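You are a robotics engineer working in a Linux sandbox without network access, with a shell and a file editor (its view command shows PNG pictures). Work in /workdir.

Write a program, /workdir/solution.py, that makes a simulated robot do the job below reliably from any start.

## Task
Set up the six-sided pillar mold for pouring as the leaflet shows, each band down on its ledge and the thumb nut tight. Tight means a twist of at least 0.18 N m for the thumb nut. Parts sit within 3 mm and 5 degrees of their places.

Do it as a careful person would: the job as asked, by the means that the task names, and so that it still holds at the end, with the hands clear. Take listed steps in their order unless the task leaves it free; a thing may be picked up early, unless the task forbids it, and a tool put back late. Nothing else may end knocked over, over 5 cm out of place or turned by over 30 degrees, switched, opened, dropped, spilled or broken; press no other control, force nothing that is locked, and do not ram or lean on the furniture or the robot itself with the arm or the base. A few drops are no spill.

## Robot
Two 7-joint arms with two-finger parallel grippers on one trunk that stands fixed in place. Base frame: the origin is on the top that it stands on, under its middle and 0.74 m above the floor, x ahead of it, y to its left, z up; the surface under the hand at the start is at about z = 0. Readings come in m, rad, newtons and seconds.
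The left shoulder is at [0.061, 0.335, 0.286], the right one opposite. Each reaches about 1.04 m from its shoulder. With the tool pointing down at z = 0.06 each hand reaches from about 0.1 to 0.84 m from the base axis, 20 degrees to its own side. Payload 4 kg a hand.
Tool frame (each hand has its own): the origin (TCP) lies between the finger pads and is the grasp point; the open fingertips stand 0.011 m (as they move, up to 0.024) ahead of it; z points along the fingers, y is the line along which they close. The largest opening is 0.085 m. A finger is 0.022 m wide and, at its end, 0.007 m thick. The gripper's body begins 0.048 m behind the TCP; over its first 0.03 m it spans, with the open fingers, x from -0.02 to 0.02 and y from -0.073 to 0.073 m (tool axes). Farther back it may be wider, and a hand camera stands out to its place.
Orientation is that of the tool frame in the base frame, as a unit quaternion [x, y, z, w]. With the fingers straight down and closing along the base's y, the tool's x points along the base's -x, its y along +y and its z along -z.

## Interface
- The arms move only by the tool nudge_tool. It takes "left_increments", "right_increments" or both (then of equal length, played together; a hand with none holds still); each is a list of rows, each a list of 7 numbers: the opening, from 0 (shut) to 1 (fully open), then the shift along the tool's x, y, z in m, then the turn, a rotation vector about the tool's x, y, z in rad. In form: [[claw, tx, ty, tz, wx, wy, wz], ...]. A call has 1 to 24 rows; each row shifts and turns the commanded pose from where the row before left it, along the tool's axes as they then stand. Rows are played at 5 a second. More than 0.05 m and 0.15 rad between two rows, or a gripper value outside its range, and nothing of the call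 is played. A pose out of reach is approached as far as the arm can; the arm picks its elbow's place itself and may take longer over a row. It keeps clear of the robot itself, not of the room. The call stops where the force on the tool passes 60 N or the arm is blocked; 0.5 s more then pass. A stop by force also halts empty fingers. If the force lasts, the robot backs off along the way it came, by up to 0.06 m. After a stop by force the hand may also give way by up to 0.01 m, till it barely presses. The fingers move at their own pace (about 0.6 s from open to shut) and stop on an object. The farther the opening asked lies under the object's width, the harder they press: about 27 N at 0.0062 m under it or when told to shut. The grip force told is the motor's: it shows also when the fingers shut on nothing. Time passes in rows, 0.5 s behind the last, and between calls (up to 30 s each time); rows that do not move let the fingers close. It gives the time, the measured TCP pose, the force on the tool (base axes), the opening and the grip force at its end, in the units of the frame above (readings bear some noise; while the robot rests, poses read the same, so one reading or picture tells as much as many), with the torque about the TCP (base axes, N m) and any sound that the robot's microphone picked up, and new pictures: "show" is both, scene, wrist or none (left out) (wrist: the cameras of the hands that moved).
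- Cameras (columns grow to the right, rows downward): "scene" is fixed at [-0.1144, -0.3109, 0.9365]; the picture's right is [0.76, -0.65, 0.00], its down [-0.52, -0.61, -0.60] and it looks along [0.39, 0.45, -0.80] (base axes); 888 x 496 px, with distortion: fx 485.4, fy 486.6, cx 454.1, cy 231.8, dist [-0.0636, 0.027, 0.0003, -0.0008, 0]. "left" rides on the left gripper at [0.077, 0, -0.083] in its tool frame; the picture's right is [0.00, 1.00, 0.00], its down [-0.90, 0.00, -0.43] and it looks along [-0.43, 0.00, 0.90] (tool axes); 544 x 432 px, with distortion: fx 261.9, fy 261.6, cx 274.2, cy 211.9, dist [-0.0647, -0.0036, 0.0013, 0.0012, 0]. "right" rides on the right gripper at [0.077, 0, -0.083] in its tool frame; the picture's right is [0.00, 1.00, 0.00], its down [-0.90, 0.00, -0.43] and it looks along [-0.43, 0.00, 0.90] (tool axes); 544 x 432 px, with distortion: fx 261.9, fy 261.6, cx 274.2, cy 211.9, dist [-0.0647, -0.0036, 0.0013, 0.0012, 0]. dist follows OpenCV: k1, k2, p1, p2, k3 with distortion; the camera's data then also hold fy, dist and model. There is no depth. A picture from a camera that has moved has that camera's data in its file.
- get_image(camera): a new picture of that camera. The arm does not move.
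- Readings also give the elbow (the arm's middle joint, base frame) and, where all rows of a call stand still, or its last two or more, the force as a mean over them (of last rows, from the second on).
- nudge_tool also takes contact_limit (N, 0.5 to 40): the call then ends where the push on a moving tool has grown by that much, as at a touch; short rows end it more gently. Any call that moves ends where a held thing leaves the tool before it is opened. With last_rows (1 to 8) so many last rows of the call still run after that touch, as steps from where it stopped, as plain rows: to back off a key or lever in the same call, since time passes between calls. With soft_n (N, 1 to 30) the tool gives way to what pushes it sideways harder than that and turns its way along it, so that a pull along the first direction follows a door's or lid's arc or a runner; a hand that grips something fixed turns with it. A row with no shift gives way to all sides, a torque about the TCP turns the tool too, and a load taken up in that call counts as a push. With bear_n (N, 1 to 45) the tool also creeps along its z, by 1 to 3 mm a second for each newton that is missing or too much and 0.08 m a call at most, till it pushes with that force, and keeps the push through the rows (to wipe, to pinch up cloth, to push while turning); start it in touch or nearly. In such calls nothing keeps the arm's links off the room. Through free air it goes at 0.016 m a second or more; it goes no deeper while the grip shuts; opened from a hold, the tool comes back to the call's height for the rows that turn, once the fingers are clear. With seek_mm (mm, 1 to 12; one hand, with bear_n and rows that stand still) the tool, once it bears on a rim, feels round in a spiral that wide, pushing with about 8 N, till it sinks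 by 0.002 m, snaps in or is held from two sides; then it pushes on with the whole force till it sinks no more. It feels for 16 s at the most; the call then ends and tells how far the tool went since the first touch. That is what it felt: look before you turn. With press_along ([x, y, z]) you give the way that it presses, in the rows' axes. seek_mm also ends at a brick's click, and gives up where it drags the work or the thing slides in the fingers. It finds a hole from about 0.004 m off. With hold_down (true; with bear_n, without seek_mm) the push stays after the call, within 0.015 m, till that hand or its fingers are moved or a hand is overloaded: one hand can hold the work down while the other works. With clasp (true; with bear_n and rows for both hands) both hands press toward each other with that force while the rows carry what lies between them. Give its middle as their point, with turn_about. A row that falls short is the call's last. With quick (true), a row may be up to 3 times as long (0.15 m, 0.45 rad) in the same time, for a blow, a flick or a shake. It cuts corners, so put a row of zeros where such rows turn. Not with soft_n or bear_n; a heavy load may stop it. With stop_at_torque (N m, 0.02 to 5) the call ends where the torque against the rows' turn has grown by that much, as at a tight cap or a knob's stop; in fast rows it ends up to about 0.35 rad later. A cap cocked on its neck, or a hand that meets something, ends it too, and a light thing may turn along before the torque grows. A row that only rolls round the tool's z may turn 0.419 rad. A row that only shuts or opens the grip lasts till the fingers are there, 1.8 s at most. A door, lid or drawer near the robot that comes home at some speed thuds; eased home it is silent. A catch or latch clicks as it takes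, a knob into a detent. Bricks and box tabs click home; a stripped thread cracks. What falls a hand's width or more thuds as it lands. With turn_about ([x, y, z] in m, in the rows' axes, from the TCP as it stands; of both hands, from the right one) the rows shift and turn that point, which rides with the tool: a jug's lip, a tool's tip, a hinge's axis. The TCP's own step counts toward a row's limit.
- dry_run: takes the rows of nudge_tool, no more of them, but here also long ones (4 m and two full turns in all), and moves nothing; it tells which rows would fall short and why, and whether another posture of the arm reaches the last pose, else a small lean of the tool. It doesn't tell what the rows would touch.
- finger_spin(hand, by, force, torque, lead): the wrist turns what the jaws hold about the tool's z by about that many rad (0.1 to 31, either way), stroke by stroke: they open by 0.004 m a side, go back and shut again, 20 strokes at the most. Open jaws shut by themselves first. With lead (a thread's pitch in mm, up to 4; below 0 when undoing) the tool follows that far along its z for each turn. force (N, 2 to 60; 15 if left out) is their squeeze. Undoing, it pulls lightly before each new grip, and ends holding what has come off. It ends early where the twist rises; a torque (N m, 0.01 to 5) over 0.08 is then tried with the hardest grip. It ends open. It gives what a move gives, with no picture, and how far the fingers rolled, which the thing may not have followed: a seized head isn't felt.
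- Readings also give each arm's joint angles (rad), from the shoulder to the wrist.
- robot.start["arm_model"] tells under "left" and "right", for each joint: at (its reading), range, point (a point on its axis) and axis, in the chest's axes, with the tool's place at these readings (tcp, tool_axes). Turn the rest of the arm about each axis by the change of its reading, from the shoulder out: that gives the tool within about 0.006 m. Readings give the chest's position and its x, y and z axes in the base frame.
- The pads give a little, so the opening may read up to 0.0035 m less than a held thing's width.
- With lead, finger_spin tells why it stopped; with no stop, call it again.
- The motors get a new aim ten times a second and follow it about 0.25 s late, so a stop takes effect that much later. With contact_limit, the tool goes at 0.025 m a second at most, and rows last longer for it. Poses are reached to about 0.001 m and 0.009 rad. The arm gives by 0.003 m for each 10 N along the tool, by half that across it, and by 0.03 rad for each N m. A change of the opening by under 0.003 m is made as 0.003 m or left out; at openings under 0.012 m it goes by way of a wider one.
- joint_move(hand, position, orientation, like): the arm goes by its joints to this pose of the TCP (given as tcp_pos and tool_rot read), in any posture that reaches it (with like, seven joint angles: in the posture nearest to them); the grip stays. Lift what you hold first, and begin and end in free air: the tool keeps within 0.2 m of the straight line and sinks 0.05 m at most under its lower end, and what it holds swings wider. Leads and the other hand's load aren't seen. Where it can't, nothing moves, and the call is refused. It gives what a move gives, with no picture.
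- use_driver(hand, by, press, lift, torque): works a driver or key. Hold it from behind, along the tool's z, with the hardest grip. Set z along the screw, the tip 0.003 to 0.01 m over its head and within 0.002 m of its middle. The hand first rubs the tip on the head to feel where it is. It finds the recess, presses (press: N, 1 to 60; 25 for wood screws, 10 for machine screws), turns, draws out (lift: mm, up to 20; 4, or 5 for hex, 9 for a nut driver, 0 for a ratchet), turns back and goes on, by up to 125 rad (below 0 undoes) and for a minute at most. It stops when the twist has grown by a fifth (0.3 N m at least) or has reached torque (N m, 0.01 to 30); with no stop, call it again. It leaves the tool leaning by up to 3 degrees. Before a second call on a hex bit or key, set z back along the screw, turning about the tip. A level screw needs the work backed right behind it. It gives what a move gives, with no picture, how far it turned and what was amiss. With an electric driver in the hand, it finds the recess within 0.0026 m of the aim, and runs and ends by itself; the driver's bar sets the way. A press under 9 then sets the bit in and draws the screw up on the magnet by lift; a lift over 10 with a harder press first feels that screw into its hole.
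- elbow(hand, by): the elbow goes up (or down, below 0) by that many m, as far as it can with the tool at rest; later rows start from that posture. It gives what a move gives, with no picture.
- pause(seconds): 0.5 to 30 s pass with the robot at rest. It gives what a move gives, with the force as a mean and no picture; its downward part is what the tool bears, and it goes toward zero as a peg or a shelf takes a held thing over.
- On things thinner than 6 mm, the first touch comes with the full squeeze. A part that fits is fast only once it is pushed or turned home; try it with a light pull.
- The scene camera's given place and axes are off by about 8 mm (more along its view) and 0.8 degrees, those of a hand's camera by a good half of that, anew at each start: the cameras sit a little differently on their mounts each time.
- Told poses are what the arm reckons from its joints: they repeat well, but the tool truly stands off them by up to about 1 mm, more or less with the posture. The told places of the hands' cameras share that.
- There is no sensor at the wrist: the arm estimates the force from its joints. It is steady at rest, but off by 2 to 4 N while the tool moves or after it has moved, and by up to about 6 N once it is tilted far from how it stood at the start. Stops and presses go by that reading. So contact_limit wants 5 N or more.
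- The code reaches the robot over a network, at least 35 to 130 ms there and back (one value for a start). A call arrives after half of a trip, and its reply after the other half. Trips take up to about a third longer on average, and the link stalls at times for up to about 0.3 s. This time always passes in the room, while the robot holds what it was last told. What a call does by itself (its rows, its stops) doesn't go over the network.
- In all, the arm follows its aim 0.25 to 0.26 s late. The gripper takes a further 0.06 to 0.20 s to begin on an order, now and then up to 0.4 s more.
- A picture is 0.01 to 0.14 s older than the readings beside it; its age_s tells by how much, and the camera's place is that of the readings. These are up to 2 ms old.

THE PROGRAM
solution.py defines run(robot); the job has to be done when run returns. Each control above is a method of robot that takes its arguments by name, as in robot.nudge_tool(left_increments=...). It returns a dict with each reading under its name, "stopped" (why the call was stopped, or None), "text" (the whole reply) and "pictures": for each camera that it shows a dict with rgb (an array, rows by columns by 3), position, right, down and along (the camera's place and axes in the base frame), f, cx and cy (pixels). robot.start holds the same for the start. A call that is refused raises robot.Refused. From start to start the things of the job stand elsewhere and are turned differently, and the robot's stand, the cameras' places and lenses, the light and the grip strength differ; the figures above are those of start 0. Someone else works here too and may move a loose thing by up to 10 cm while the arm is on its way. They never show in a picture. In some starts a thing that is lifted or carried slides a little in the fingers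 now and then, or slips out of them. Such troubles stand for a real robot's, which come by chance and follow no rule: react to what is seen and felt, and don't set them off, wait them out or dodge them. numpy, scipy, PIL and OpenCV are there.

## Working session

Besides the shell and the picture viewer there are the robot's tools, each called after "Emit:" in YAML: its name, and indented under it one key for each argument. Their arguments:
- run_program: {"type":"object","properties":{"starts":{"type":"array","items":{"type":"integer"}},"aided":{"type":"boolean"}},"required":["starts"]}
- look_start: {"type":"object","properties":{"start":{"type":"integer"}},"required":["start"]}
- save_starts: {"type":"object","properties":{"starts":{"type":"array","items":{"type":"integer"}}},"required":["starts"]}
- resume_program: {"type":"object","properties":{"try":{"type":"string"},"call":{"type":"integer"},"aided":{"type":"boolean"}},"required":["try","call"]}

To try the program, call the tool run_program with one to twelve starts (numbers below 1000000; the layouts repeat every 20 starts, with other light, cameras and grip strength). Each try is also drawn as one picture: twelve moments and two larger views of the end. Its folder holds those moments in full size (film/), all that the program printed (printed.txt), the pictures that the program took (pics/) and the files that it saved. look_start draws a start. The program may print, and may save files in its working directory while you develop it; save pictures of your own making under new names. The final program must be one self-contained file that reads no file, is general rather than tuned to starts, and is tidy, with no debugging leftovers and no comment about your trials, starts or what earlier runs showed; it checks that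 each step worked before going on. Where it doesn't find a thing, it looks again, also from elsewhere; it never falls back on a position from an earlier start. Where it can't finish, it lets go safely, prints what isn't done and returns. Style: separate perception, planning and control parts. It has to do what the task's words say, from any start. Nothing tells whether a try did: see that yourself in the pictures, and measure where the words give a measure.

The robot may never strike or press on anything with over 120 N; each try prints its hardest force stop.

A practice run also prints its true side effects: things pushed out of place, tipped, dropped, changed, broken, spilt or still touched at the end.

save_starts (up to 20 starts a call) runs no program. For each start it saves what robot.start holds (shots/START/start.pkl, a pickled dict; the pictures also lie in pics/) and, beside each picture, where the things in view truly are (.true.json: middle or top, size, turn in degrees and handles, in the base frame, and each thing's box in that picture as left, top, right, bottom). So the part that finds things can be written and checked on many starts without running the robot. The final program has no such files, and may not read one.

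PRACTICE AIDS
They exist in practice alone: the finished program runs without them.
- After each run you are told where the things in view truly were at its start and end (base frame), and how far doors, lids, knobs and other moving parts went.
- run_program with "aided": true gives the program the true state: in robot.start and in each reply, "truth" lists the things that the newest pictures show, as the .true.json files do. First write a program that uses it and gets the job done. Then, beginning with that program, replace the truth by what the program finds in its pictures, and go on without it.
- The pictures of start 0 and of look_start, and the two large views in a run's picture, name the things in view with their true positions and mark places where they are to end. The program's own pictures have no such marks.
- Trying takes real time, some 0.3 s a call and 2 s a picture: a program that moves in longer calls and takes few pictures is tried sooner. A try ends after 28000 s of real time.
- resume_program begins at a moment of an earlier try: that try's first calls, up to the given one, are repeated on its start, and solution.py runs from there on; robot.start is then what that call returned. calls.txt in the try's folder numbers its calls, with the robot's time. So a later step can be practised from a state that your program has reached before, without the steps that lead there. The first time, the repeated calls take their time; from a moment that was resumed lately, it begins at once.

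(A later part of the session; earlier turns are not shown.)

View /workdir/shots/1/pics/000_scene.png

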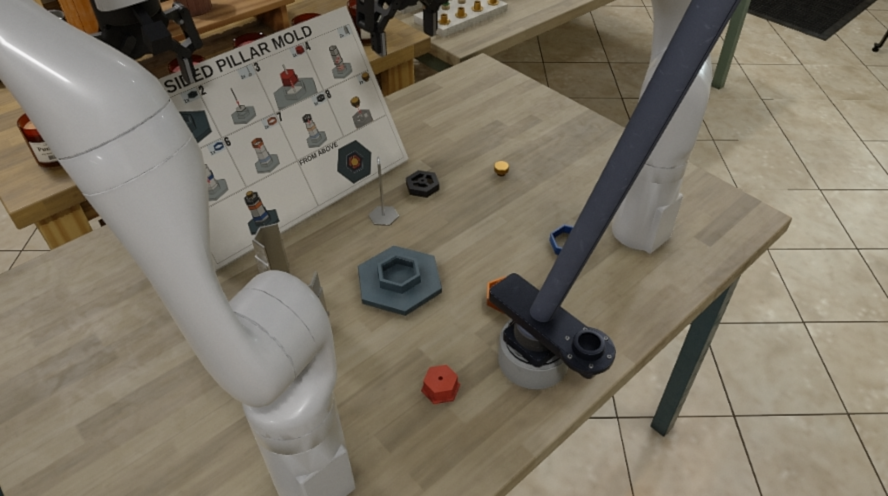

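```bash
cd /workdir; mkdir -p view; cat > tab.py <<'E'
import json,pickle,numpy as np
for s in range(20):
    st=pickle.load(open(f'shots/{s}/start.pkl','rb'))
    T={}
    for c in ['scene','right','left']:
        for t in json.load(open(f'shots/{s}/pics/000_{c}.true.json'))['things']:
            T[(t['name'],tuple(t['centre']))]=t
    print('==',s,'L',st['left_tcp_pos'],st['left_tool_rot'],'R',st['right_tcp_pos'],st['right_tool_rot'],'scene',st['pictures']['scene']['position'],st['pictures']['scene']['rgb'].shape,st['pictures']['right']['rgb'].shape,st['pictures']['right']['f'],st['chest position'])
    print('   base', st['arm_model']['left']['point'][0],st['arm_model']['right']['point'][0])
    for k,t in T.items(): print('   ',t['name'],t['centre'],t['size'],t['yaw'],t['tilt'],t['foot_top_z'],{a:b for a,b in t.items() if a not in('name','centre','size','yaw','tilt','foot_top_z','box')})
E
python3 tab.py
python3 - <<'E'
from PIL import Image
for k in range(5):
    W=Image.new('RGB',(1776,1000))
    for i in range(4):
        im=Image.open(f'/workdir/shots/{k*4+i}/pics/000_scene.png'); W.paste(im,((i%2)*888,(i//2)*500))
    W.save(f'/workdir/view/sc{k}.png')
E
```

```text
== 0 L [0.4991, 0.4526, 0.3357] [-0.001, 1.0, -0.001, 0.002] R [0.3759, -0.0009, 0.2609] [0.0, 1.0, 0.0, 0.0] scene [-0.1144 -0.3109  0.9365] (496, 888, 3) (432, 544, 3) 261.9 [-0.0001, 0.0001, 0.2857]
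   base [0.06, 0.33, -0.1283] [0.06, -0.33, -0.1283]
    mold foot [0.355, 0.058, 0.015] [0.143, 0.124, 0.03] -83.0 0 [0.0, 0.03] {}
    wick pin [0.26, 0.389, 0.064] [0.055, 0.047, 0.128] -117.0 0 [0.0, 0.128] {}
    mold seal [0.364, 0.416, 0.012] [0.055, 0.047, 0.024] -113.0 0 [0.0, 0.024] {}
    mold half [0.145, 0.212, 0.055] [0.066, 0.028, 0.11] -168.0 0 [0.0, 0.11] {}
    mold half [0.332, 0.236, 0.055] [0.066, 0.028, 0.11] 65.0 0 [0.0, 0.11] {}
    wide band [0.161, 0.138, 0.008] [0.068, 0.059, 0.016] 0.0 0 [0.0, 0.016] {}
    narrow band [0.239, -0.21, 0.008] [0.064, 0.055, 0.016] -7.0 0 [0.0, 0.016] {}
    centering cap [0.37, -0.274, 0.008] [0.065, 0.056, 0.015] -147.0 0 [0.0, 0.015] {}
    thumb nut [0.191, 0.053, 0.01] [0.028, 0.028, 0.02] -136.0 0 [0.0, 0.02] {}
    leaflet [0.591, 0.079, 0.133] [0.42, 0.193, 0.265] -99.0 0 [0.0, 0.265] {}
== 1 L [0.4857, 0.2445, 0.3243] [0.001, 1.0, 0.0, 0.001] R [0.3666, -0.0836, 0.3255] [0.001, 1.0, 0.0, 0.0] scene [-0.3259  0.4523  0.7791] (496, 888, 3) (432, 544, 3) 261.9 [0.0002, -0.0001, 0.2859]
   base [0.06, 0.33, -0.1283] [0.06, -0.33, -0.1283]
    mold foot [0.243, 0.049, 0.015] [0.143, 0.124, 0.03] -91.0 0 [0.0, 0.03] {}
    wick pin [0.383, -0.029, 0.064] [0.055, 0.047, 0.128] -15.0 0 [0.0, 0.128] {}
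    mold seal [0.053, 0.129, 0.012] [0.055, 0.047, 0.024] -61.0 0 [0.0, 0.024] {}
    mold half [0.248, 0.209, 0.055] [0.066, 0.028, 0.11] 72.0 0 [0.0, 0.11] {}
    mold half [0.37, 0.198, 0.055] [0.066, 0.028, 0.11] -52.0 0 [0.0, 0.11] {}
    wide band [0.119, -0.216, 0.008] [0.068, 0.059, 0.016] 29.0 0 [0.0, 0.016] {}
    narrow band [0.108, -0.052, 0.008] [0.064, 0.055, 0.016] -166.0 0 [0.0, 0.016] {}
    centering cap [0.4, -0.131, 0.008] [0.065, 0.056, 0.015] -27.0 0 [0.0, 0.015] {}
    thumb nut [0.331, -0.267, 0.01] [0.028, 0.028, 0.02] 137.0 0 [0.0, 0.02] {}
    leaflet [0.564, 0.052, 0.133] [0.42, 0.193, 0.265] -87.0 0 [0.0, 0.265] {}
== 2 L [0.4333, 0.6151, 0.2672] [0.0, 1.0, 0.0, 0.0] R [0.3761, -0.0011, 0.3037] [0.001, 1.0, 0.0, 0.0] scene [-0.2016 -0.216   0.9308] (496, 888, 3) (432, 544, 3) 261.9 [0.0001, -0.0001, 0.2858]
   base [0.06, 0.33, -0.1283] [0.06, -0.33, -0.1283]
    mold foot [0.393, 0.024, 0.015] [0.143, 0.124, 0.03] -71.0 0 [0.0, 0.03] {}
    wick pin [0.404, 0.206, 0.064] [0.055, 0.047, 0.128] 93.0 0 [0.0, 0.128] {}
    mold seal [0.313, 0.289, 0.012] [0.055, 0.047, 0.024] -161.0 0 [0.0, 0.024] {}
    mold half [0.262, 0.11, 0.055] [0.066, 0.028, 0.11] 84.0 0 [0.0, 0.11] {}
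    mold half [0.334, 0.446, 0.055] [0.066, 0.028, 0.11] 71.0 0 [0.0, 0.11] {}
    wide band [0.246, -0.013, 0.008] [0.068, 0.059, 0.016] 2.0 0 [0.0, 0.016] {}
    narrow band [0.111, -0.028, 0.008] [0.064, 0.055, 0.016] -36.0 0 [0.0, 0.016] {}
    centering cap [0.474, -0.166, 0.008] [0.065, 0.056, 0.015] 177.0 0 [0.0, 0.015] {}
    thumb nut [0.151, 0.102, 0.01] [0.028, 0.028, 0.02] 83.0 0 [0.0, 0.02] {}
    leaflet [0.613, 0.158, 0.133] [0.42, 0.193, 0.265] -93.0 0 [0.0, 0.265] {}
== 3 L [0.4514, 0.0899, 0.3189] [0.001, 1.0, 0.0, 0.001] R [0.5487, -0.3795, 0.2488] [0.0, 1.0, 0.0, 0.001] scene [-0.1117  0.322   0.7777] (496, 888, 3) (432, 544, 3) 261.9 [0.0002, 0.0001, 0.2859]
   base [0.06, 0.33, -0.1283] [0.06, -0.33, -0.1283]
    mold foot [0.394, -0.104, 0.015] [0.143, 0.124, 0.03] 76.0 0 [0.0, 0.03] {}
    wick pin [0.185, -0.013, 0.064] [0.055, 0.047, 0.128] 44.0 0 [0.0, 0.128] {}
    mold seal [0.403, 0.112, 0.012] [0.055, 0.047, 0.024] -1.0 0 [0.0, 0.024] {}
    mold half [0.395, 0.035, 0.055] [0.066, 0.028, 0.11] 127.0 0 [0.0, 0.11] {}
    mold half [0.217, 0.1, 0.055] [0.066, 0.028, 0.11] -159.0 0 [0.0, 0.11] {}
    wide band [0.27, -0.354, 0.008] [0.068, 0.059, 0.016] -8.0 0 [0.0, 0.016] {}
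    narrow band [0.299, -0.247, 0.008] [0.064, 0.055, 0.016] 98.0 0 [0.0, 0.016] {}
    centering cap [0.179, -0.208, 0.008] [0.065, 0.056, 0.015] 161.0 0 [0.0, 0.015] {}
    thumb nut [0.267, -0.172, 0.01] [0.028, 0.028, 0.02] -167.0 0 [0.0, 0.02] {}
    leaflet [0.605, -0.046, 0.133] [0.42, 0.193, 0.265] -88.0 0 [0.0, 0.265] {}
    fall candle [0.927, -0.41, 0.084] [0.076, 0.076, 0.088] -86.0 0 [0.04, 0.128] {}
    fall candle [0.935, -0.268, 0.084] [0.076, 0.076, 0.088] -83.0 0 [0.04, 0.128] {}
== 4 L [0.4423, 0.1252, 0.2597] [0.0, 1.0, -0.001, 0.001] R [0.452, -0.3013, 0.3016] [0.001, 1.0, 0.0, 0.0] scene [ 1.0471 -0.4165  0.7085] (496, 888, 3) (432, 544, 3) 261.9 [-0.0002, -0.0001, 0.2857]
   base [0.06, 0.33, -0.1283] [0.06, -0.33, -0.1283]
    mold foot [0.373, 0.02, 0.015] [0.143, 0.124, 0.03] 83.0 0 [0.0, 0.03] {}
    wick pin [0.155, 0.057, 0.064] [0.055, 0.047, 0.128] 76.0 0 [0.0, 0.128] {}
    mold seal [0.39, -0.172, 0.012] [0.055, 0.047, 0.024] -148.0 0 [0.0, 0.024] {}
    mold half [0.163, -0.162, 0.055] [0.066, 0.028, 0.11] -125.0 0 [0.0, 0.11] {}
    mold half [0.252, -0.077, 0.055] [0.066, 0.028, 0.11] 69.0 0 [0.0, 0.11] {}
    wide band [0.637, -0.081, 0.008] [0.068, 0.059, 0.016] 115.0 0 [0.0, 0.016] {}
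    narrow band [0.679, -0.205, 0.008] [0.064, 0.055, 0.016] -32.0 0 [0.0, 0.016] {}
    centering cap [0.629, 0.085, 0.008] [0.065, 0.056, 0.015] -73.0 0 [0.0, 0.015] {}
    thumb nut [0.723, 0.079, 0.01] [0.028, 0.028, 0.02] -23.0 0 [0.0, 0.02] {}
    leaflet [0.469, 0.246, 0.133] [0.42, 0.193, 0.265] -1.0 0 [0.0, 0.265] {}
== 5 L [0.4341, 0.1519, 0.2727] [0.0, 1.0, 0.0, 0.0] R [0.4843, -0.2472, 0.3279] [0.001, 1.0, 0.0, 0.001] scene [ 0.8518 -0.5373  0.8047] (496, 888, 3) (432, 544, 3) 261.9 [-0.0, -0.0001, 0.2858]
   base [0.06, 0.33, -0.1283] [0.06, -0.33, -0.1283]
    mold foot [0.176, -0.157, 0.015] [0.143, 0.124, 0.03] 30.0 0 [0.0, 0.03] {}
    wick pin [0.453, -0.04, 0.064] [0.055, 0.047, 0.128] 71.0 0 [0.0, 0.128] {}
    mold seal [0.343, 0.035, 0.012] [0.055, 0.047, 0.024] -110.0 0 [0.0, 0.024] {}
    mold half [0.438, -0.186, 0.055] [0.066, 0.028, 0.11] -19.0 0 [0.0, 0.11] {}
    mold half [0.285, 0.133, 0.055] [0.066, 0.028, 0.11] -31.0 0 [0.0, 0.11] {}
    wide band [0.675, 0.06, 0.008] [0.068, 0.059, 0.016] 132.0 0 [0.0, 0.016] {}
    narrow band [0.558, 0.03, 0.008] [0.064, 0.055, 0.016] -21.0 0 [0.0, 0.016] {}
    centering cap [0.558, -0.123, 0.008] [0.065, 0.056, 0.015] 50.0 0 [0.0, 0.015] {}
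    thumb nut [0.784, -0.09, 0.01] [0.028, 0.028, 0.02] 16.0 0 [0.0, 0.02] {}
    leaflet [0.535, 0.276, 0.133] [0.42, 0.193, 0.265] 0.0 0 [0.0, 0.265] {}
== 6 L [0.4475, 0.1051, 0.2449] [0.0, 1.0, 0.0, 0.0] R [0.4489, -0.3066, 0.3132] [0.001, 1.0, 0.0, 0.0] scene [ 1.0011 -0.4381  0.7079] (496, 888, 3) (432, 544, 3) 261.9 [-0.0001, 0.0, 0.2857]
   base [0.06, 0.33, -0.1283] [0.06, -0.33, -0.1283]
    mold foot [0.548, -0.172, 0.015] [0.143, 0.124, 0.03] -54.0 0 [0.0, 0.03] {}
    wick pin [0.346, -0.17, 0.064] [0.055, 0.047, 0.128] 143.0 0 [0.0, 0.128] {}
    mold seal [0.376, 0.087, 0.012] [0.055, 0.047, 0.024] -176.0 0 [0.0, 0.024] {}
    mold half [0.264, 0.015, 0.055] [0.066, 0.028, 0.11] -33.0 0 [0.0, 0.11] {}
    mold half [0.273, 0.097, 0.055] [0.066, 0.028, 0.11] 173.0 0 [0.0, 0.11] {}
    wide band [0.541, 0.081, 0.008] [0.068, 0.059, 0.016] -167.0 0 [0.0, 0.016] {}
    narrow band [0.687, -0.01, 0.008] [0.064, 0.055, 0.016] -118.0 0 [0.0, 0.016] {}
    centering cap [0.373, 0.003, 0.008] [0.065, 0.056, 0.015] 108.0 0 [0.0, 0.015] {}
    thumb nut [0.687, -0.172, 0.01] [0.028, 0.028, 0.02] 132.0 0 [0.0, 0.02] {}
    leaflet [0.495, 0.265, 0.133] [0.42, 0.193, 0.265] -1.0 0 [0.0, 0.265] {}
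== 7 L [0.4263, 0.529, 0.2561] [-0.001, 1.0, 0.0, 0.0] R [0.3749, 0.0353, 0.3209] [0.002, 1.0, -0.001, 0.0] scene [0.0146 0.9084 0.5963] (496, 888, 3) (432, 544, 3) 261.9 [0.0001, 0.0002, 0.2858]
   base [0.06, 0.33, -0.1283] [0.06, -0.33, -0.1283]
    mold foot [0.199, 0.222, 0.015] [0.143, 0.124, 0.03] -172.0 0 [0.0, 0.03] {}
    wick pin [0.292, 0.341, 0.064] [0.055, 0.047, 0.128] -88.0 0 [0.0, 0.128] {}
    mold seal [0.275, 0.485, 0.012] [0.055, 0.047, 0.024] -97.0 0 [0.0, 0.024] {}
    mold half [0.385, 0.275, 0.055] [0.066, 0.028, 0.11] 105.0 0 [0.0, 0.11] {}
    mold half [0.463, 0.332, 0.055] [0.066, 0.028, 0.11] -43.0 0 [0.0, 0.11] {}
    wide band [0.26, 0.03, 0.008] [0.068, 0.059, 0.016] 172.0 0 [0.0, 0.016] {}
    narrow band [0.185, -0.059, 0.008] [0.064, 0.055, 0.016] -170.0 0 [0.0, 0.016] {}
    centering cap [0.391, 0.171, 0.008] [0.065, 0.056, 0.015] -157.0 0 [0.0, 0.015] {}
    thumb nut [0.384, -0.11, 0.01] [0.028, 0.028, 0.02] -136.0 0 [0.0, 0.02] {}
    leaflet [0.573, 0.059, 0.133] [0.42, 0.193, 0.265] -92.0 0 [0.0, 0.265] {}
== 8 L [0.3767, -0.0016, 0.2419] [0.0, 1.0, -0.001, 0.0] R [0.4697, -0.464, 0.2545] [0.0, 1.0, 0.0, 0.0] scene [-0.436  -0.7937  1.0493] (496, 888, 3) (432, 544, 3) 261.9 [-0.0, 0.0, 0.2858]
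   base [0.06, 0.33, -0.1283] [0.06, -0.33, -0.1283]
    mold foot [0.244, -0.095, 0.015] [0.143, 0.124, 0.03] 86.0 0 [0.0, 0.03] {}
    wick pin [0.065, 0.139, 0.064] [0.055, 0.047, 0.128] -151.0 0 [0.0, 0.128] {}
    mold seal [0.108, 0.036, 0.012] [0.055, 0.047, 0.024] 154.0 0 [0.0, 0.024] {}
    mold half [0.338, 0.053, 0.055] [0.066, 0.028, 0.11] -164.0 0 [0.0, 0.11] {}
    mold half [0.249, 0.062, 0.055] [0.066, 0.028, 0.11] 107.0 0 [0.0, 0.11] {}
    wide band [0.179, -0.37, 0.008] [0.068, 0.059, 0.016] -143.0 0 [0.0, 0.016] {}
    narrow band [0.184, -0.258, 0.008] [0.064, 0.055, 0.016] 175.0 0 [0.0, 0.016] {}
    centering cap [0.301, -0.387, 0.008] [0.065, 0.056, 0.015] -50.0 0 [0.0, 0.015] {}
    thumb nut [0.087, -0.052, 0.01] [0.028, 0.028, 0.02] 93.0 0 [0.0, 0.02] {}
    leaflet [0.5, -0.099, 0.133] [0.42, 0.193, 0.265] -91.0 0 [0.0, 0.265] {}
    fall candle [0.826, -0.46, 0.084] [0.076, 0.076, 0.088] -86.0 0 [0.04, 0.128] {}
    fall candle [0.835, -0.318, 0.084] [0.076, 0.076, 0.088] -83.0 0 [0.04, 0.128] {}
== 9 L [0.367, 0.0809, 0.3268] [0.001, 1.0, 0.0, 0.0] R [0.4573, -0.2941, 0.2411] [0.001, 1.0, 0.0, 0.001] scene [-1.0687 -1.2568  1.3257] (496, 888, 3) (432, 544, 3) 261.9 [0.0001, 0.0002, 0.2858]
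   base [0.06, 0.33, -0.1283] [0.06, -0.33, -0.1283]
    mold foot [0.361, -0.003, 0.015] [0.143, 0.124, 0.03] 15.0 0 [0.0, 0.03] {}
    wick pin [0.212, 0.071, 0.064] [0.055, 0.047, 0.128] 43.0 0 [0.0, 0.128] {}
    mold seal [0.226, -0.041, 0.012] [0.055, 0.047, 0.024] 86.0 0 [0.0, 0.024] {}
    mold half [0.187, 0.169, 0.055] [0.066, 0.028, 0.11] -139.0 0 [0.0, 0.11] {}
    mold half [0.456, 0.238, 0.055] [0.066, 0.028, 0.11] 7.0 0 [0.0, 0.11] {}
    wide band [0.257, -0.374, 0.008] [0.068, 0.059, 0.016] -112.0 0 [0.0, 0.016] {}
    narrow band [0.238, -0.211, 0.008] [0.064, 0.055, 0.016] -119.0 0 [0.0, 0.016] {}
    centering cap [0.398, -0.364, 0.008] [0.065, 0.056, 0.015] 24.0 0 [0.0, 0.015] {}
    thumb nut [0.36, -0.226, 0.01] [0.028, 0.028, 0.02] 44.0 0 [0.0, 0.02] {}
    leaflet [0.607, -0.077, 0.133] [0.42, 0.193, 0.265] -96.0 0 [0.0, 0.265] {}
== 10 L [0.5242, 0.2628, 0.2745] [0.0, 1.0, 0.001, 0.0] R [0.4413, -0.1313, 0.2611] [0.003, 1.0, 0.0, 0.001] scene [0.0189 0.4536 0.9036] (496, 888, 3) (432, 544, 3) 261.9 [0.0002, -0.0, 0.2858]
   base [0.06, 0.33, -0.1283] [0.06, -0.33, -0.1283]
    mold foot [0.19, -0.077, 0.015] [0.143, 0.124, 0.03] -85.0 0 [0.0, 0.03] {}
    wick pin [0.436, 0.091, 0.064] [0.055, 0.047, 0.128] 94.0 0 [0.0, 0.128] {}
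    mold seal [0.181, 0.15, 0.012] [0.055, 0.047, 0.024] 29.0 0 [0.0, 0.024] {}
    mold half [0.322, 0.216, 0.055] [0.066, 0.028, 0.11] -110.0 0 [0.0, 0.11] {}
    wide band [0.343, -0.415, 0.008] [0.068, 0.059, 0.016] 113.0 0 [0.0, 0.016] {}
    narrow band [0.404, -0.233, 0.008] [0.064, 0.055, 0.016] 44.0 0 [0.0, 0.016] {}
    centering cap [0.423, -0.069, 0.008] [0.065, 0.056, 0.015] 110.0 0 [0.0, 0.015] {}
    thumb nut [0.305, 0.059, 0.01] [0.028, 0.028, 0.02] -69.0 0 [0.0, 0.02] {}
    leaflet [0.607, -0.003, 0.133] [0.42, 0.193, 0.265] -94.0 0 [0.0, 0.265] {}
== 11 L [0.4133, 0.201, 0.3439] [0.0, 1.0, 0.0, 0.0] R [0.4404, -0.133, 0.334] [0.0, 1.0, 0.0, 0.0] scene [1.2497 0.5064 1.0173] (496, 888, 3) (432, 544, 3) 261.9 [-0.0, -0.0002, 0.2858]
   base [0.06, 0.33, -0.1283] [0.06, -0.33, -0.1283]
    mold foot [0.537, -0.048, 0.015] [0.143, 0.124, 0.03] -4.0 0 [0.0, 0.03] {}
    wick pin [0.713, 0.176, 0.064] [0.055, 0.047, 0.128] -154.0 0 [0.0, 0.128] {}
    mold seal [0.807, 0.062, 0.012] [0.055, 0.047, 0.024] -122.0 0 [0.0, 0.024] {}
    mold half [0.605, 0.228, 0.055] [0.066, 0.028, 0.11] 34.0 0 [0.0, 0.11] {}
    mold half [0.542, 0.108, 0.055] [0.066, 0.028, 0.11] 154.0 0 [0.0, 0.11] {}
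    wide band [0.412, 0.274, 0.008] [0.068, 0.059, 0.016] 81.0 0 [0.0, 0.016] {}
    narrow band [0.41, 0.106, 0.008] [0.064, 0.055, 0.016] 18.0 0 [0.0, 0.016] {}
    centering cap [0.192, -0.039, 0.008] [0.065, 0.056, 0.015] 67.0 0 [0.0, 0.015] {}
    thumb nut [0.137, 0.039, 0.01] [0.028, 0.028, 0.02] -47.0 0 [0.0, 0.02] {}
    leaflet [0.621, -0.241, 0.133] [0.42, 0.193, 0.265] 176.0 0 [0.0, 0.265] {}
== 12 L [0.456, 0.2955, 0.2784] [0.001, 1.0, 0.001, 0.0] R [0.4497, -0.0959, 0.2673] [0.0, 1.0, 0.0, 0.0] scene [0.0895 0.0094 1.0104] (496, 888, 3) (432, 544, 3) 261.9 [0.0001, -0.0001, 0.2857]
   base [0.06, 0.33, -0.1283] [0.06, -0.33, -0.1283]
    mold foot [0.315, 0.08, 0.015] [0.143, 0.124, 0.03] 166.0 0 [0.0, 0.03] {}
    wick pin [0.138, 0.248, 0.064] [0.055, 0.047, 0.128] -85.0 0 [0.0, 0.128] {}
    mold seal [0.392, 0.248, 0.012] [0.055, 0.047, 0.024] -110.0 0 [0.0, 0.024] {}
    mold half [0.459, 0.069, 0.055] [0.066, 0.028, 0.11] 115.0 0 [0.0, 0.11] {}
    mold half [0.307, 0.378, 0.055] [0.066, 0.028, 0.11] -51.0 0 [0.0, 0.11] {}
    wide band [0.265, 0.281, 0.008] [0.068, 0.059, 0.016] -13.0 0 [0.0, 0.016] {}
    narrow band [0.262, -0.183, 0.008] [0.064, 0.055, 0.016] 153.0 0 [0.0, 0.016] {}
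    centering cap [0.463, -0.156, 0.008] [0.065, 0.056, 0.015] -105.0 0 [0.0, 0.015] {}
    thumb nut [0.295, -0.311, 0.01] [0.028, 0.028, 0.02] 149.0 0 [0.0, 0.02] {}
    leaflet [0.617, 0.098, 0.133] [0.42, 0.193, 0.265] -89.0 0 [0.0, 0.265] {}
== 13 L [0.4431, 0.1231, 0.2444] [0.001, 1.0, 0.0, 0.001] R [0.4769, -0.2602, 0.3445] [0.001, 1.0, 0.0, 0.0] scene [0.0331 0.0384 1.0187] (496, 888, 3) (432, 544, 3) 261.9 [-0.0, 0.0001, 0.2859]
   base [0.06, 0.33, -0.1283] [0.06, -0.33, -0.1283]
    mold foot [0.345, -0.025, 0.015] [0.143, 0.124, 0.03] -13.0 0 [0.0, 0.03] {}
    wick pin [0.366, 0.098, 0.064] [0.055, 0.047, 0.128] -164.0 0 [0.0, 0.128] {}
    mold seal [0.255, 0.104, 0.012] [0.055, 0.047, 0.024] -140.0 0 [0.0, 0.024] {}
    mold half [0.19, 0.003, 0.055] [0.066, 0.028, 0.11] 49.0 0 [0.0, 0.11] {}
    mold half [0.378, 0.349, 0.055] [0.066, 0.028, 0.11] 124.0 0 [0.0, 0.11] {}
    wide band [0.187, -0.182, 0.008] [0.068, 0.059, 0.016] 82.0 0 [0.0, 0.016] {}
    narrow band [0.412, -0.314, 0.008] [0.064, 0.055, 0.016] -99.0 0 [0.0, 0.016] {}
    centering cap [0.318, -0.172, 0.008] [0.065, 0.056, 0.015] -87.0 0 [0.0, 0.015] {}
    thumb nut [0.457, -0.221, 0.01] [0.028, 0.028, 0.02] -8.0 0 [0.0, 0.02] {}
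    leaflet [0.592, 0.042, 0.133] [0.42, 0.193, 0.265] -88.0 0 [0.0, 0.265] {}
== 14 L [0.4821, 0.5167, 0.3281] [0.0, 1.0, 0.0, 0.0] R [0.3758, 0.0222, 0.3287] [0.0, 1.0, 0.002, 0.001] scene [0.1379 0.8506 0.7418] (496, 888, 3) (432, 544, 3) 261.9 [0.0001, 0.0, 0.2859]
   base [0.06, 0.33, -0.1283] [0.06, -0.33, -0.1283]
    mold foot [0.208, 0.196, 0.015] [0.143, 0.124, 0.03] -92.0 0 [0.0, 0.03] {}
    wick pin [0.379, 0.213, 0.064] [0.055, 0.047, 0.128] -118.0 0 [0.0, 0.128] {}
    mold seal [0.292, 0.487, 0.012] [0.055, 0.047, 0.024] 95.0 0 [0.0, 0.024] {}
    mold half [0.425, 0.05, 0.055] [0.066, 0.028, 0.11] -178.0 0 [0.0, 0.11] {}
    mold half [0.403, 0.329, 0.055] [0.066, 0.028, 0.11] 0.0 0 [0.0, 0.11] {}
    wide band [0.3, 0.062, 0.008] [0.068, 0.059, 0.016] -138.0 0 [0.0, 0.016] {}
    narrow band [0.223, -0.212, 0.008] [0.064, 0.055, 0.016] -169.0 0 [0.0, 0.016] {}
    centering cap [0.365, -0.114, 0.008] [0.065, 0.056, 0.015] -54.0 0 [0.0, 0.015] {}
    thumb nut [0.44, -0.21, 0.01] [0.028, 0.028, 0.02] 9.0 0 [0.0, 0.02] {}
    leaflet [0.608, 0.221, 0.133] [0.42, 0.193, 0.265] -96.0 0 [0.0, 0.265] {}
== 15 L [0.4905, 0.2342, 0.2442] [-0.001, 1.0, 0.0, 0.0] R [0.4985, -0.2175, 0.2825] [0.001, 1.0, 0.0, 0.002] scene [-0.1123  0.4286  0.7973] (496, 888, 3) (432, 544, 3) 261.9 [0.0001, 0.0, 0.2857]
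   base [0.06, 0.33, -0.1283] [0.06, -0.33, -0.1283]
    mold foot [0.317, 0.018, 0.015] [0.143, 0.124, 0.03] -15.0 0 [0.0, 0.03] {}
    wick pin [0.376, 0.332, 0.064] [0.055, 0.047, 0.128] -119.0 0 [0.0, 0.128] {}
    mold seal [0.316, 0.144, 0.012] [0.055, 0.047, 0.024] 15.0 0 [0.0, 0.024] {}
    mold half [0.159, 0.05, 0.055] [0.066, 0.028, 0.11] 71.0 0 [0.0, 0.11] {}
    mold half [0.241, 0.26, 0.055] [0.066, 0.028, 0.11] 155.0 0 [0.0, 0.11] {}
    wide band [0.156, -0.127, 0.008] [0.068, 0.059, 0.016] -26.0 0 [0.0, 0.016] {}
    narrow band [0.322, -0.293, 0.008] [0.064, 0.055, 0.016] -159.0 0 [0.0, 0.016] {}
    centering cap [0.539, -0.23, 0.008] [0.065, 0.056, 0.015] 118.0 0 [0.0, 0.015] {}
    thumb nut [0.345, -0.208, 0.01] [0.028, 0.028, 0.02] 131.0 0 [0.0, 0.02] {}
    leaflet [0.527, 0.059, 0.133] [0.42, 0.193, 0.265] -86.0 0 [0.0, 0.265] {}
== 16 L [0.3919, 0.2414, 0.313] [0.0, 1.0, 0.0, 0.0] R [0.493, -0.2283, 0.2798] [0.001, 1.0, 0.0, 0.0] scene [0.1302 0.7179 0.6722] (496, 888, 3) (432, 544, 3) 261.9 [0.0001, 0.0, 0.2857]
   base [0.06, 0.33, -0.1283] [0.06, -0.33, -0.1283]
    mold foot [0.349, 0.003, 0.015] [0.143, 0.124, 0.03] -89.0 0 [0.0, 0.03] {}
    wick pin [0.389, 0.187, 0.064] [0.055, 0.047, 0.128] -72.0 0 [0.0, 0.128] {}
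    mold seal [0.087, 0.106, 0.012] [0.055, 0.047, 0.024] 6.0 0 [0.0, 0.024] {}
    mold half [0.262, 0.185, 0.055] [0.066, 0.028, 0.11] -36.0 0 [0.0, 0.11] {}
    mold half [0.357, 0.337, 0.055] [0.066, 0.028, 0.11] -92.0 0 [0.0, 0.11] {}
    wide band [0.175, -0.144, 0.008] [0.068, 0.059, 0.016] -31.0 0 [0.0, 0.016] {}
    narrow band [0.138, -0.023, 0.008] [0.064, 0.055, 0.016] -134.0 0 [0.0, 0.016] {}
    centering cap [0.278, -0.193, 0.008] [0.065, 0.056, 0.015] 9.0 0 [0.0, 0.015] {}
    thumb nut [0.308, -0.34, 0.01] [0.028, 0.028, 0.02] -154.0 0 [0.0, 0.02] {}
    leaflet [0.566, -0.082, 0.133] [0.42, 0.193, 0.265] -97.0 0 [0.0, 0.265] {}
== 17 L [0.4079, 0.2132, 0.3482] [0.0, 1.0, 0.0, 0.0] R [0.4382, -0.1389, 0.3037] [0.0, 1.0, 0.001, 0.0] scene [-0.164   0.0107  1.3368] (496, 888, 3) (432, 544, 3) 261.9 [-0.0, -0.0, 0.2858]
   base [0.06, 0.33, -0.1283] [0.06, -0.33, -0.1283]
    mold foot [0.362, 0.013, 0.015] [0.143, 0.124, 0.03] -22.0 0 [0.0, 0.03] {}
    wick pin [0.377, 0.42, 0.064] [0.055, 0.047, 0.128] 175.0 0 [0.0, 0.128] {}
    mold seal [0.193, 0.236, 0.012] [0.055, 0.047, 0.024] 74.0 0 [0.0, 0.024] {}
    mold half [0.376, 0.236, 0.055] [0.066, 0.028, 0.11] 87.0 0 [0.0, 0.11] {}
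    mold half [0.188, 0.132, 0.055] [0.066, 0.028, 0.11] 137.0 0 [0.0, 0.11] {}
    wide band [0.183, 0.032, 0.008] [0.068, 0.059, 0.016] -81.0 0 [0.0, 0.016] {}
    narrow band [0.195, -0.154, 0.008] [0.064, 0.055, 0.016] -48.0 0 [0.0, 0.016] {}
    centering cap [0.306, 0.185, 0.008] [0.065, 0.056, 0.015] -3.0 0 [0.0, 0.015] {}
    thumb nut [0.347, -0.15, 0.01] [0.028, 0.028, 0.02] 81.0 0 [0.0, 0.02] {}
    leaflet [0.579, -0.021, 0.133] [0.42, 0.193, 0.265] -88.0 0 [0.0, 0.265] {}
== 18 L [0.5035, 0.2968, 0.2962] [0.0, 1.0, -0.001, 0.001] R [0.4526, -0.0804, 0.3022] [0.001, 1.0, 0.001, 0.0] scene [-0.3638  0.8431  1.4415] (496, 888, 3) (432, 544, 3) 261.9 [-0.0001, 0.0001, 0.286]
   base [0.06, 0.33, -0.1283] [0.06, -0.33, -0.1283]
    mold foot [0.267, -0.016, 0.015] [0.143, 0.124, 0.03] 4.0 0 [0.0, 0.03] {}
    wick pin [0.031, 0.139, 0.064] [0.055, 0.047, 0.128] 160.0 0 [0.0, 0.128] {}
    mold seal [0.201, 0.321, 0.012] [0.055, 0.047, 0.024] 10.0 0 [0.0, 0.024] {}
    mold half [0.317, 0.301, 0.055] [0.066, 0.028, 0.11] 1.0 0 [0.0, 0.11] {}
    mold half [0.212, 0.186, 0.055] [0.066, 0.028, 0.11] -59.0 0 [0.0, 0.11] {}
    wide band [0.206, -0.268, 0.008] [0.068, 0.059, 0.016] 154.0 0 [0.0, 0.016] {}
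    narrow band [0.396, -0.147, 0.008] [0.064, 0.055, 0.016] 61.0 0 [0.0, 0.016] {}
    centering cap [0.307, 0.212, 0.008] [0.065, 0.056, 0.015] 38.0 0 [0.0, 0.015] {}
    thumb nut [0.139, -0.031, 0.01] [0.028, 0.028, 0.02] 172.0 0 [0.0, 0.02] {}
    leaflet [0.504, 0.184, 0.133] [0.42, 0.193, 0.265] -94.0 0 [0.0, 0.265] {}
    fall candle [0.835, 0.258, 0.084] [0.076, 0.076, 0.088] -81.0 0 [0.04, 0.128] {}
    fall candle [0.838, 0.4, 0.084] [0.076, 0.076, 0.088] -98.0 0 [0.04, 0.128] {}
    fall candle [0.837, 0.116, 0.084] [0.076, 0.076, 0.088] -96.0 0 [0.04, 0.128] {}
    fall candle [0.835, -0.026, 0.084] [0.076, 0.076, 0.088] -90.0 0 [0.04, 0.128] {}
== 19 L [0.4143, 0.198, 0.3275] [0.001, 1.0, 0.0, 0.0] R [0.4955, -0.2219, 0.2783] [0.0, 1.0, 0.001, 0.0] scene [-0.1146 -0.3484  0.7907] (496, 888, 3) (432, 544, 3) 261.9 [-0.0, 0.0001, 0.2858]
   base [0.06, 0.33, -0.1283] [0.06, -0.33, -0.1283]
    mold foot [0.376, -0.031, 0.015] [0.143, 0.124, 0.03] 71.0 0 [0.0, 0.03] {}
    wick pin [0.162, -0.216, 0.064] [0.055, 0.047, 0.128] -99.0 0 [0.0, 0.128] {}
    mold seal [0.541, 0.02, 0.012] [0.055, 0.047, 0.024] -71.0 0 [0.0, 0.024] {}
    mold half [0.123, -0.02, 0.055] [0.066, 0.028, 0.11] -165.0 0 [0.0, 0.11] {}
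    mold half [0.093, 0.071, 0.055] [0.066, 0.028, 0.11] 109.0 0 [0.0, 0.11] {}
    wide band [0.511, -0.225, 0.008] [0.068, 0.059, 0.016] -36.0 0 [0.0, 0.016] {}
    narrow band [0.635, -0.134, 0.008] [0.064, 0.055, 0.016] -15.0 0 [0.0, 0.016] {}
    centering cap [0.635, -0.235, 0.008] [0.065, 0.056, 0.015] 166.0 0 [0.0, 0.015] {}
    thumb nut [0.737, 0.043, 0.01] [0.028, 0.028, 0.02] 104.0 0 [0.0, 0.02] {}
    leaflet [0.393, 0.214, 0.133] [0.42, 0.193, 0.265] 5.0 0 [0.0, 0.265] {}
```

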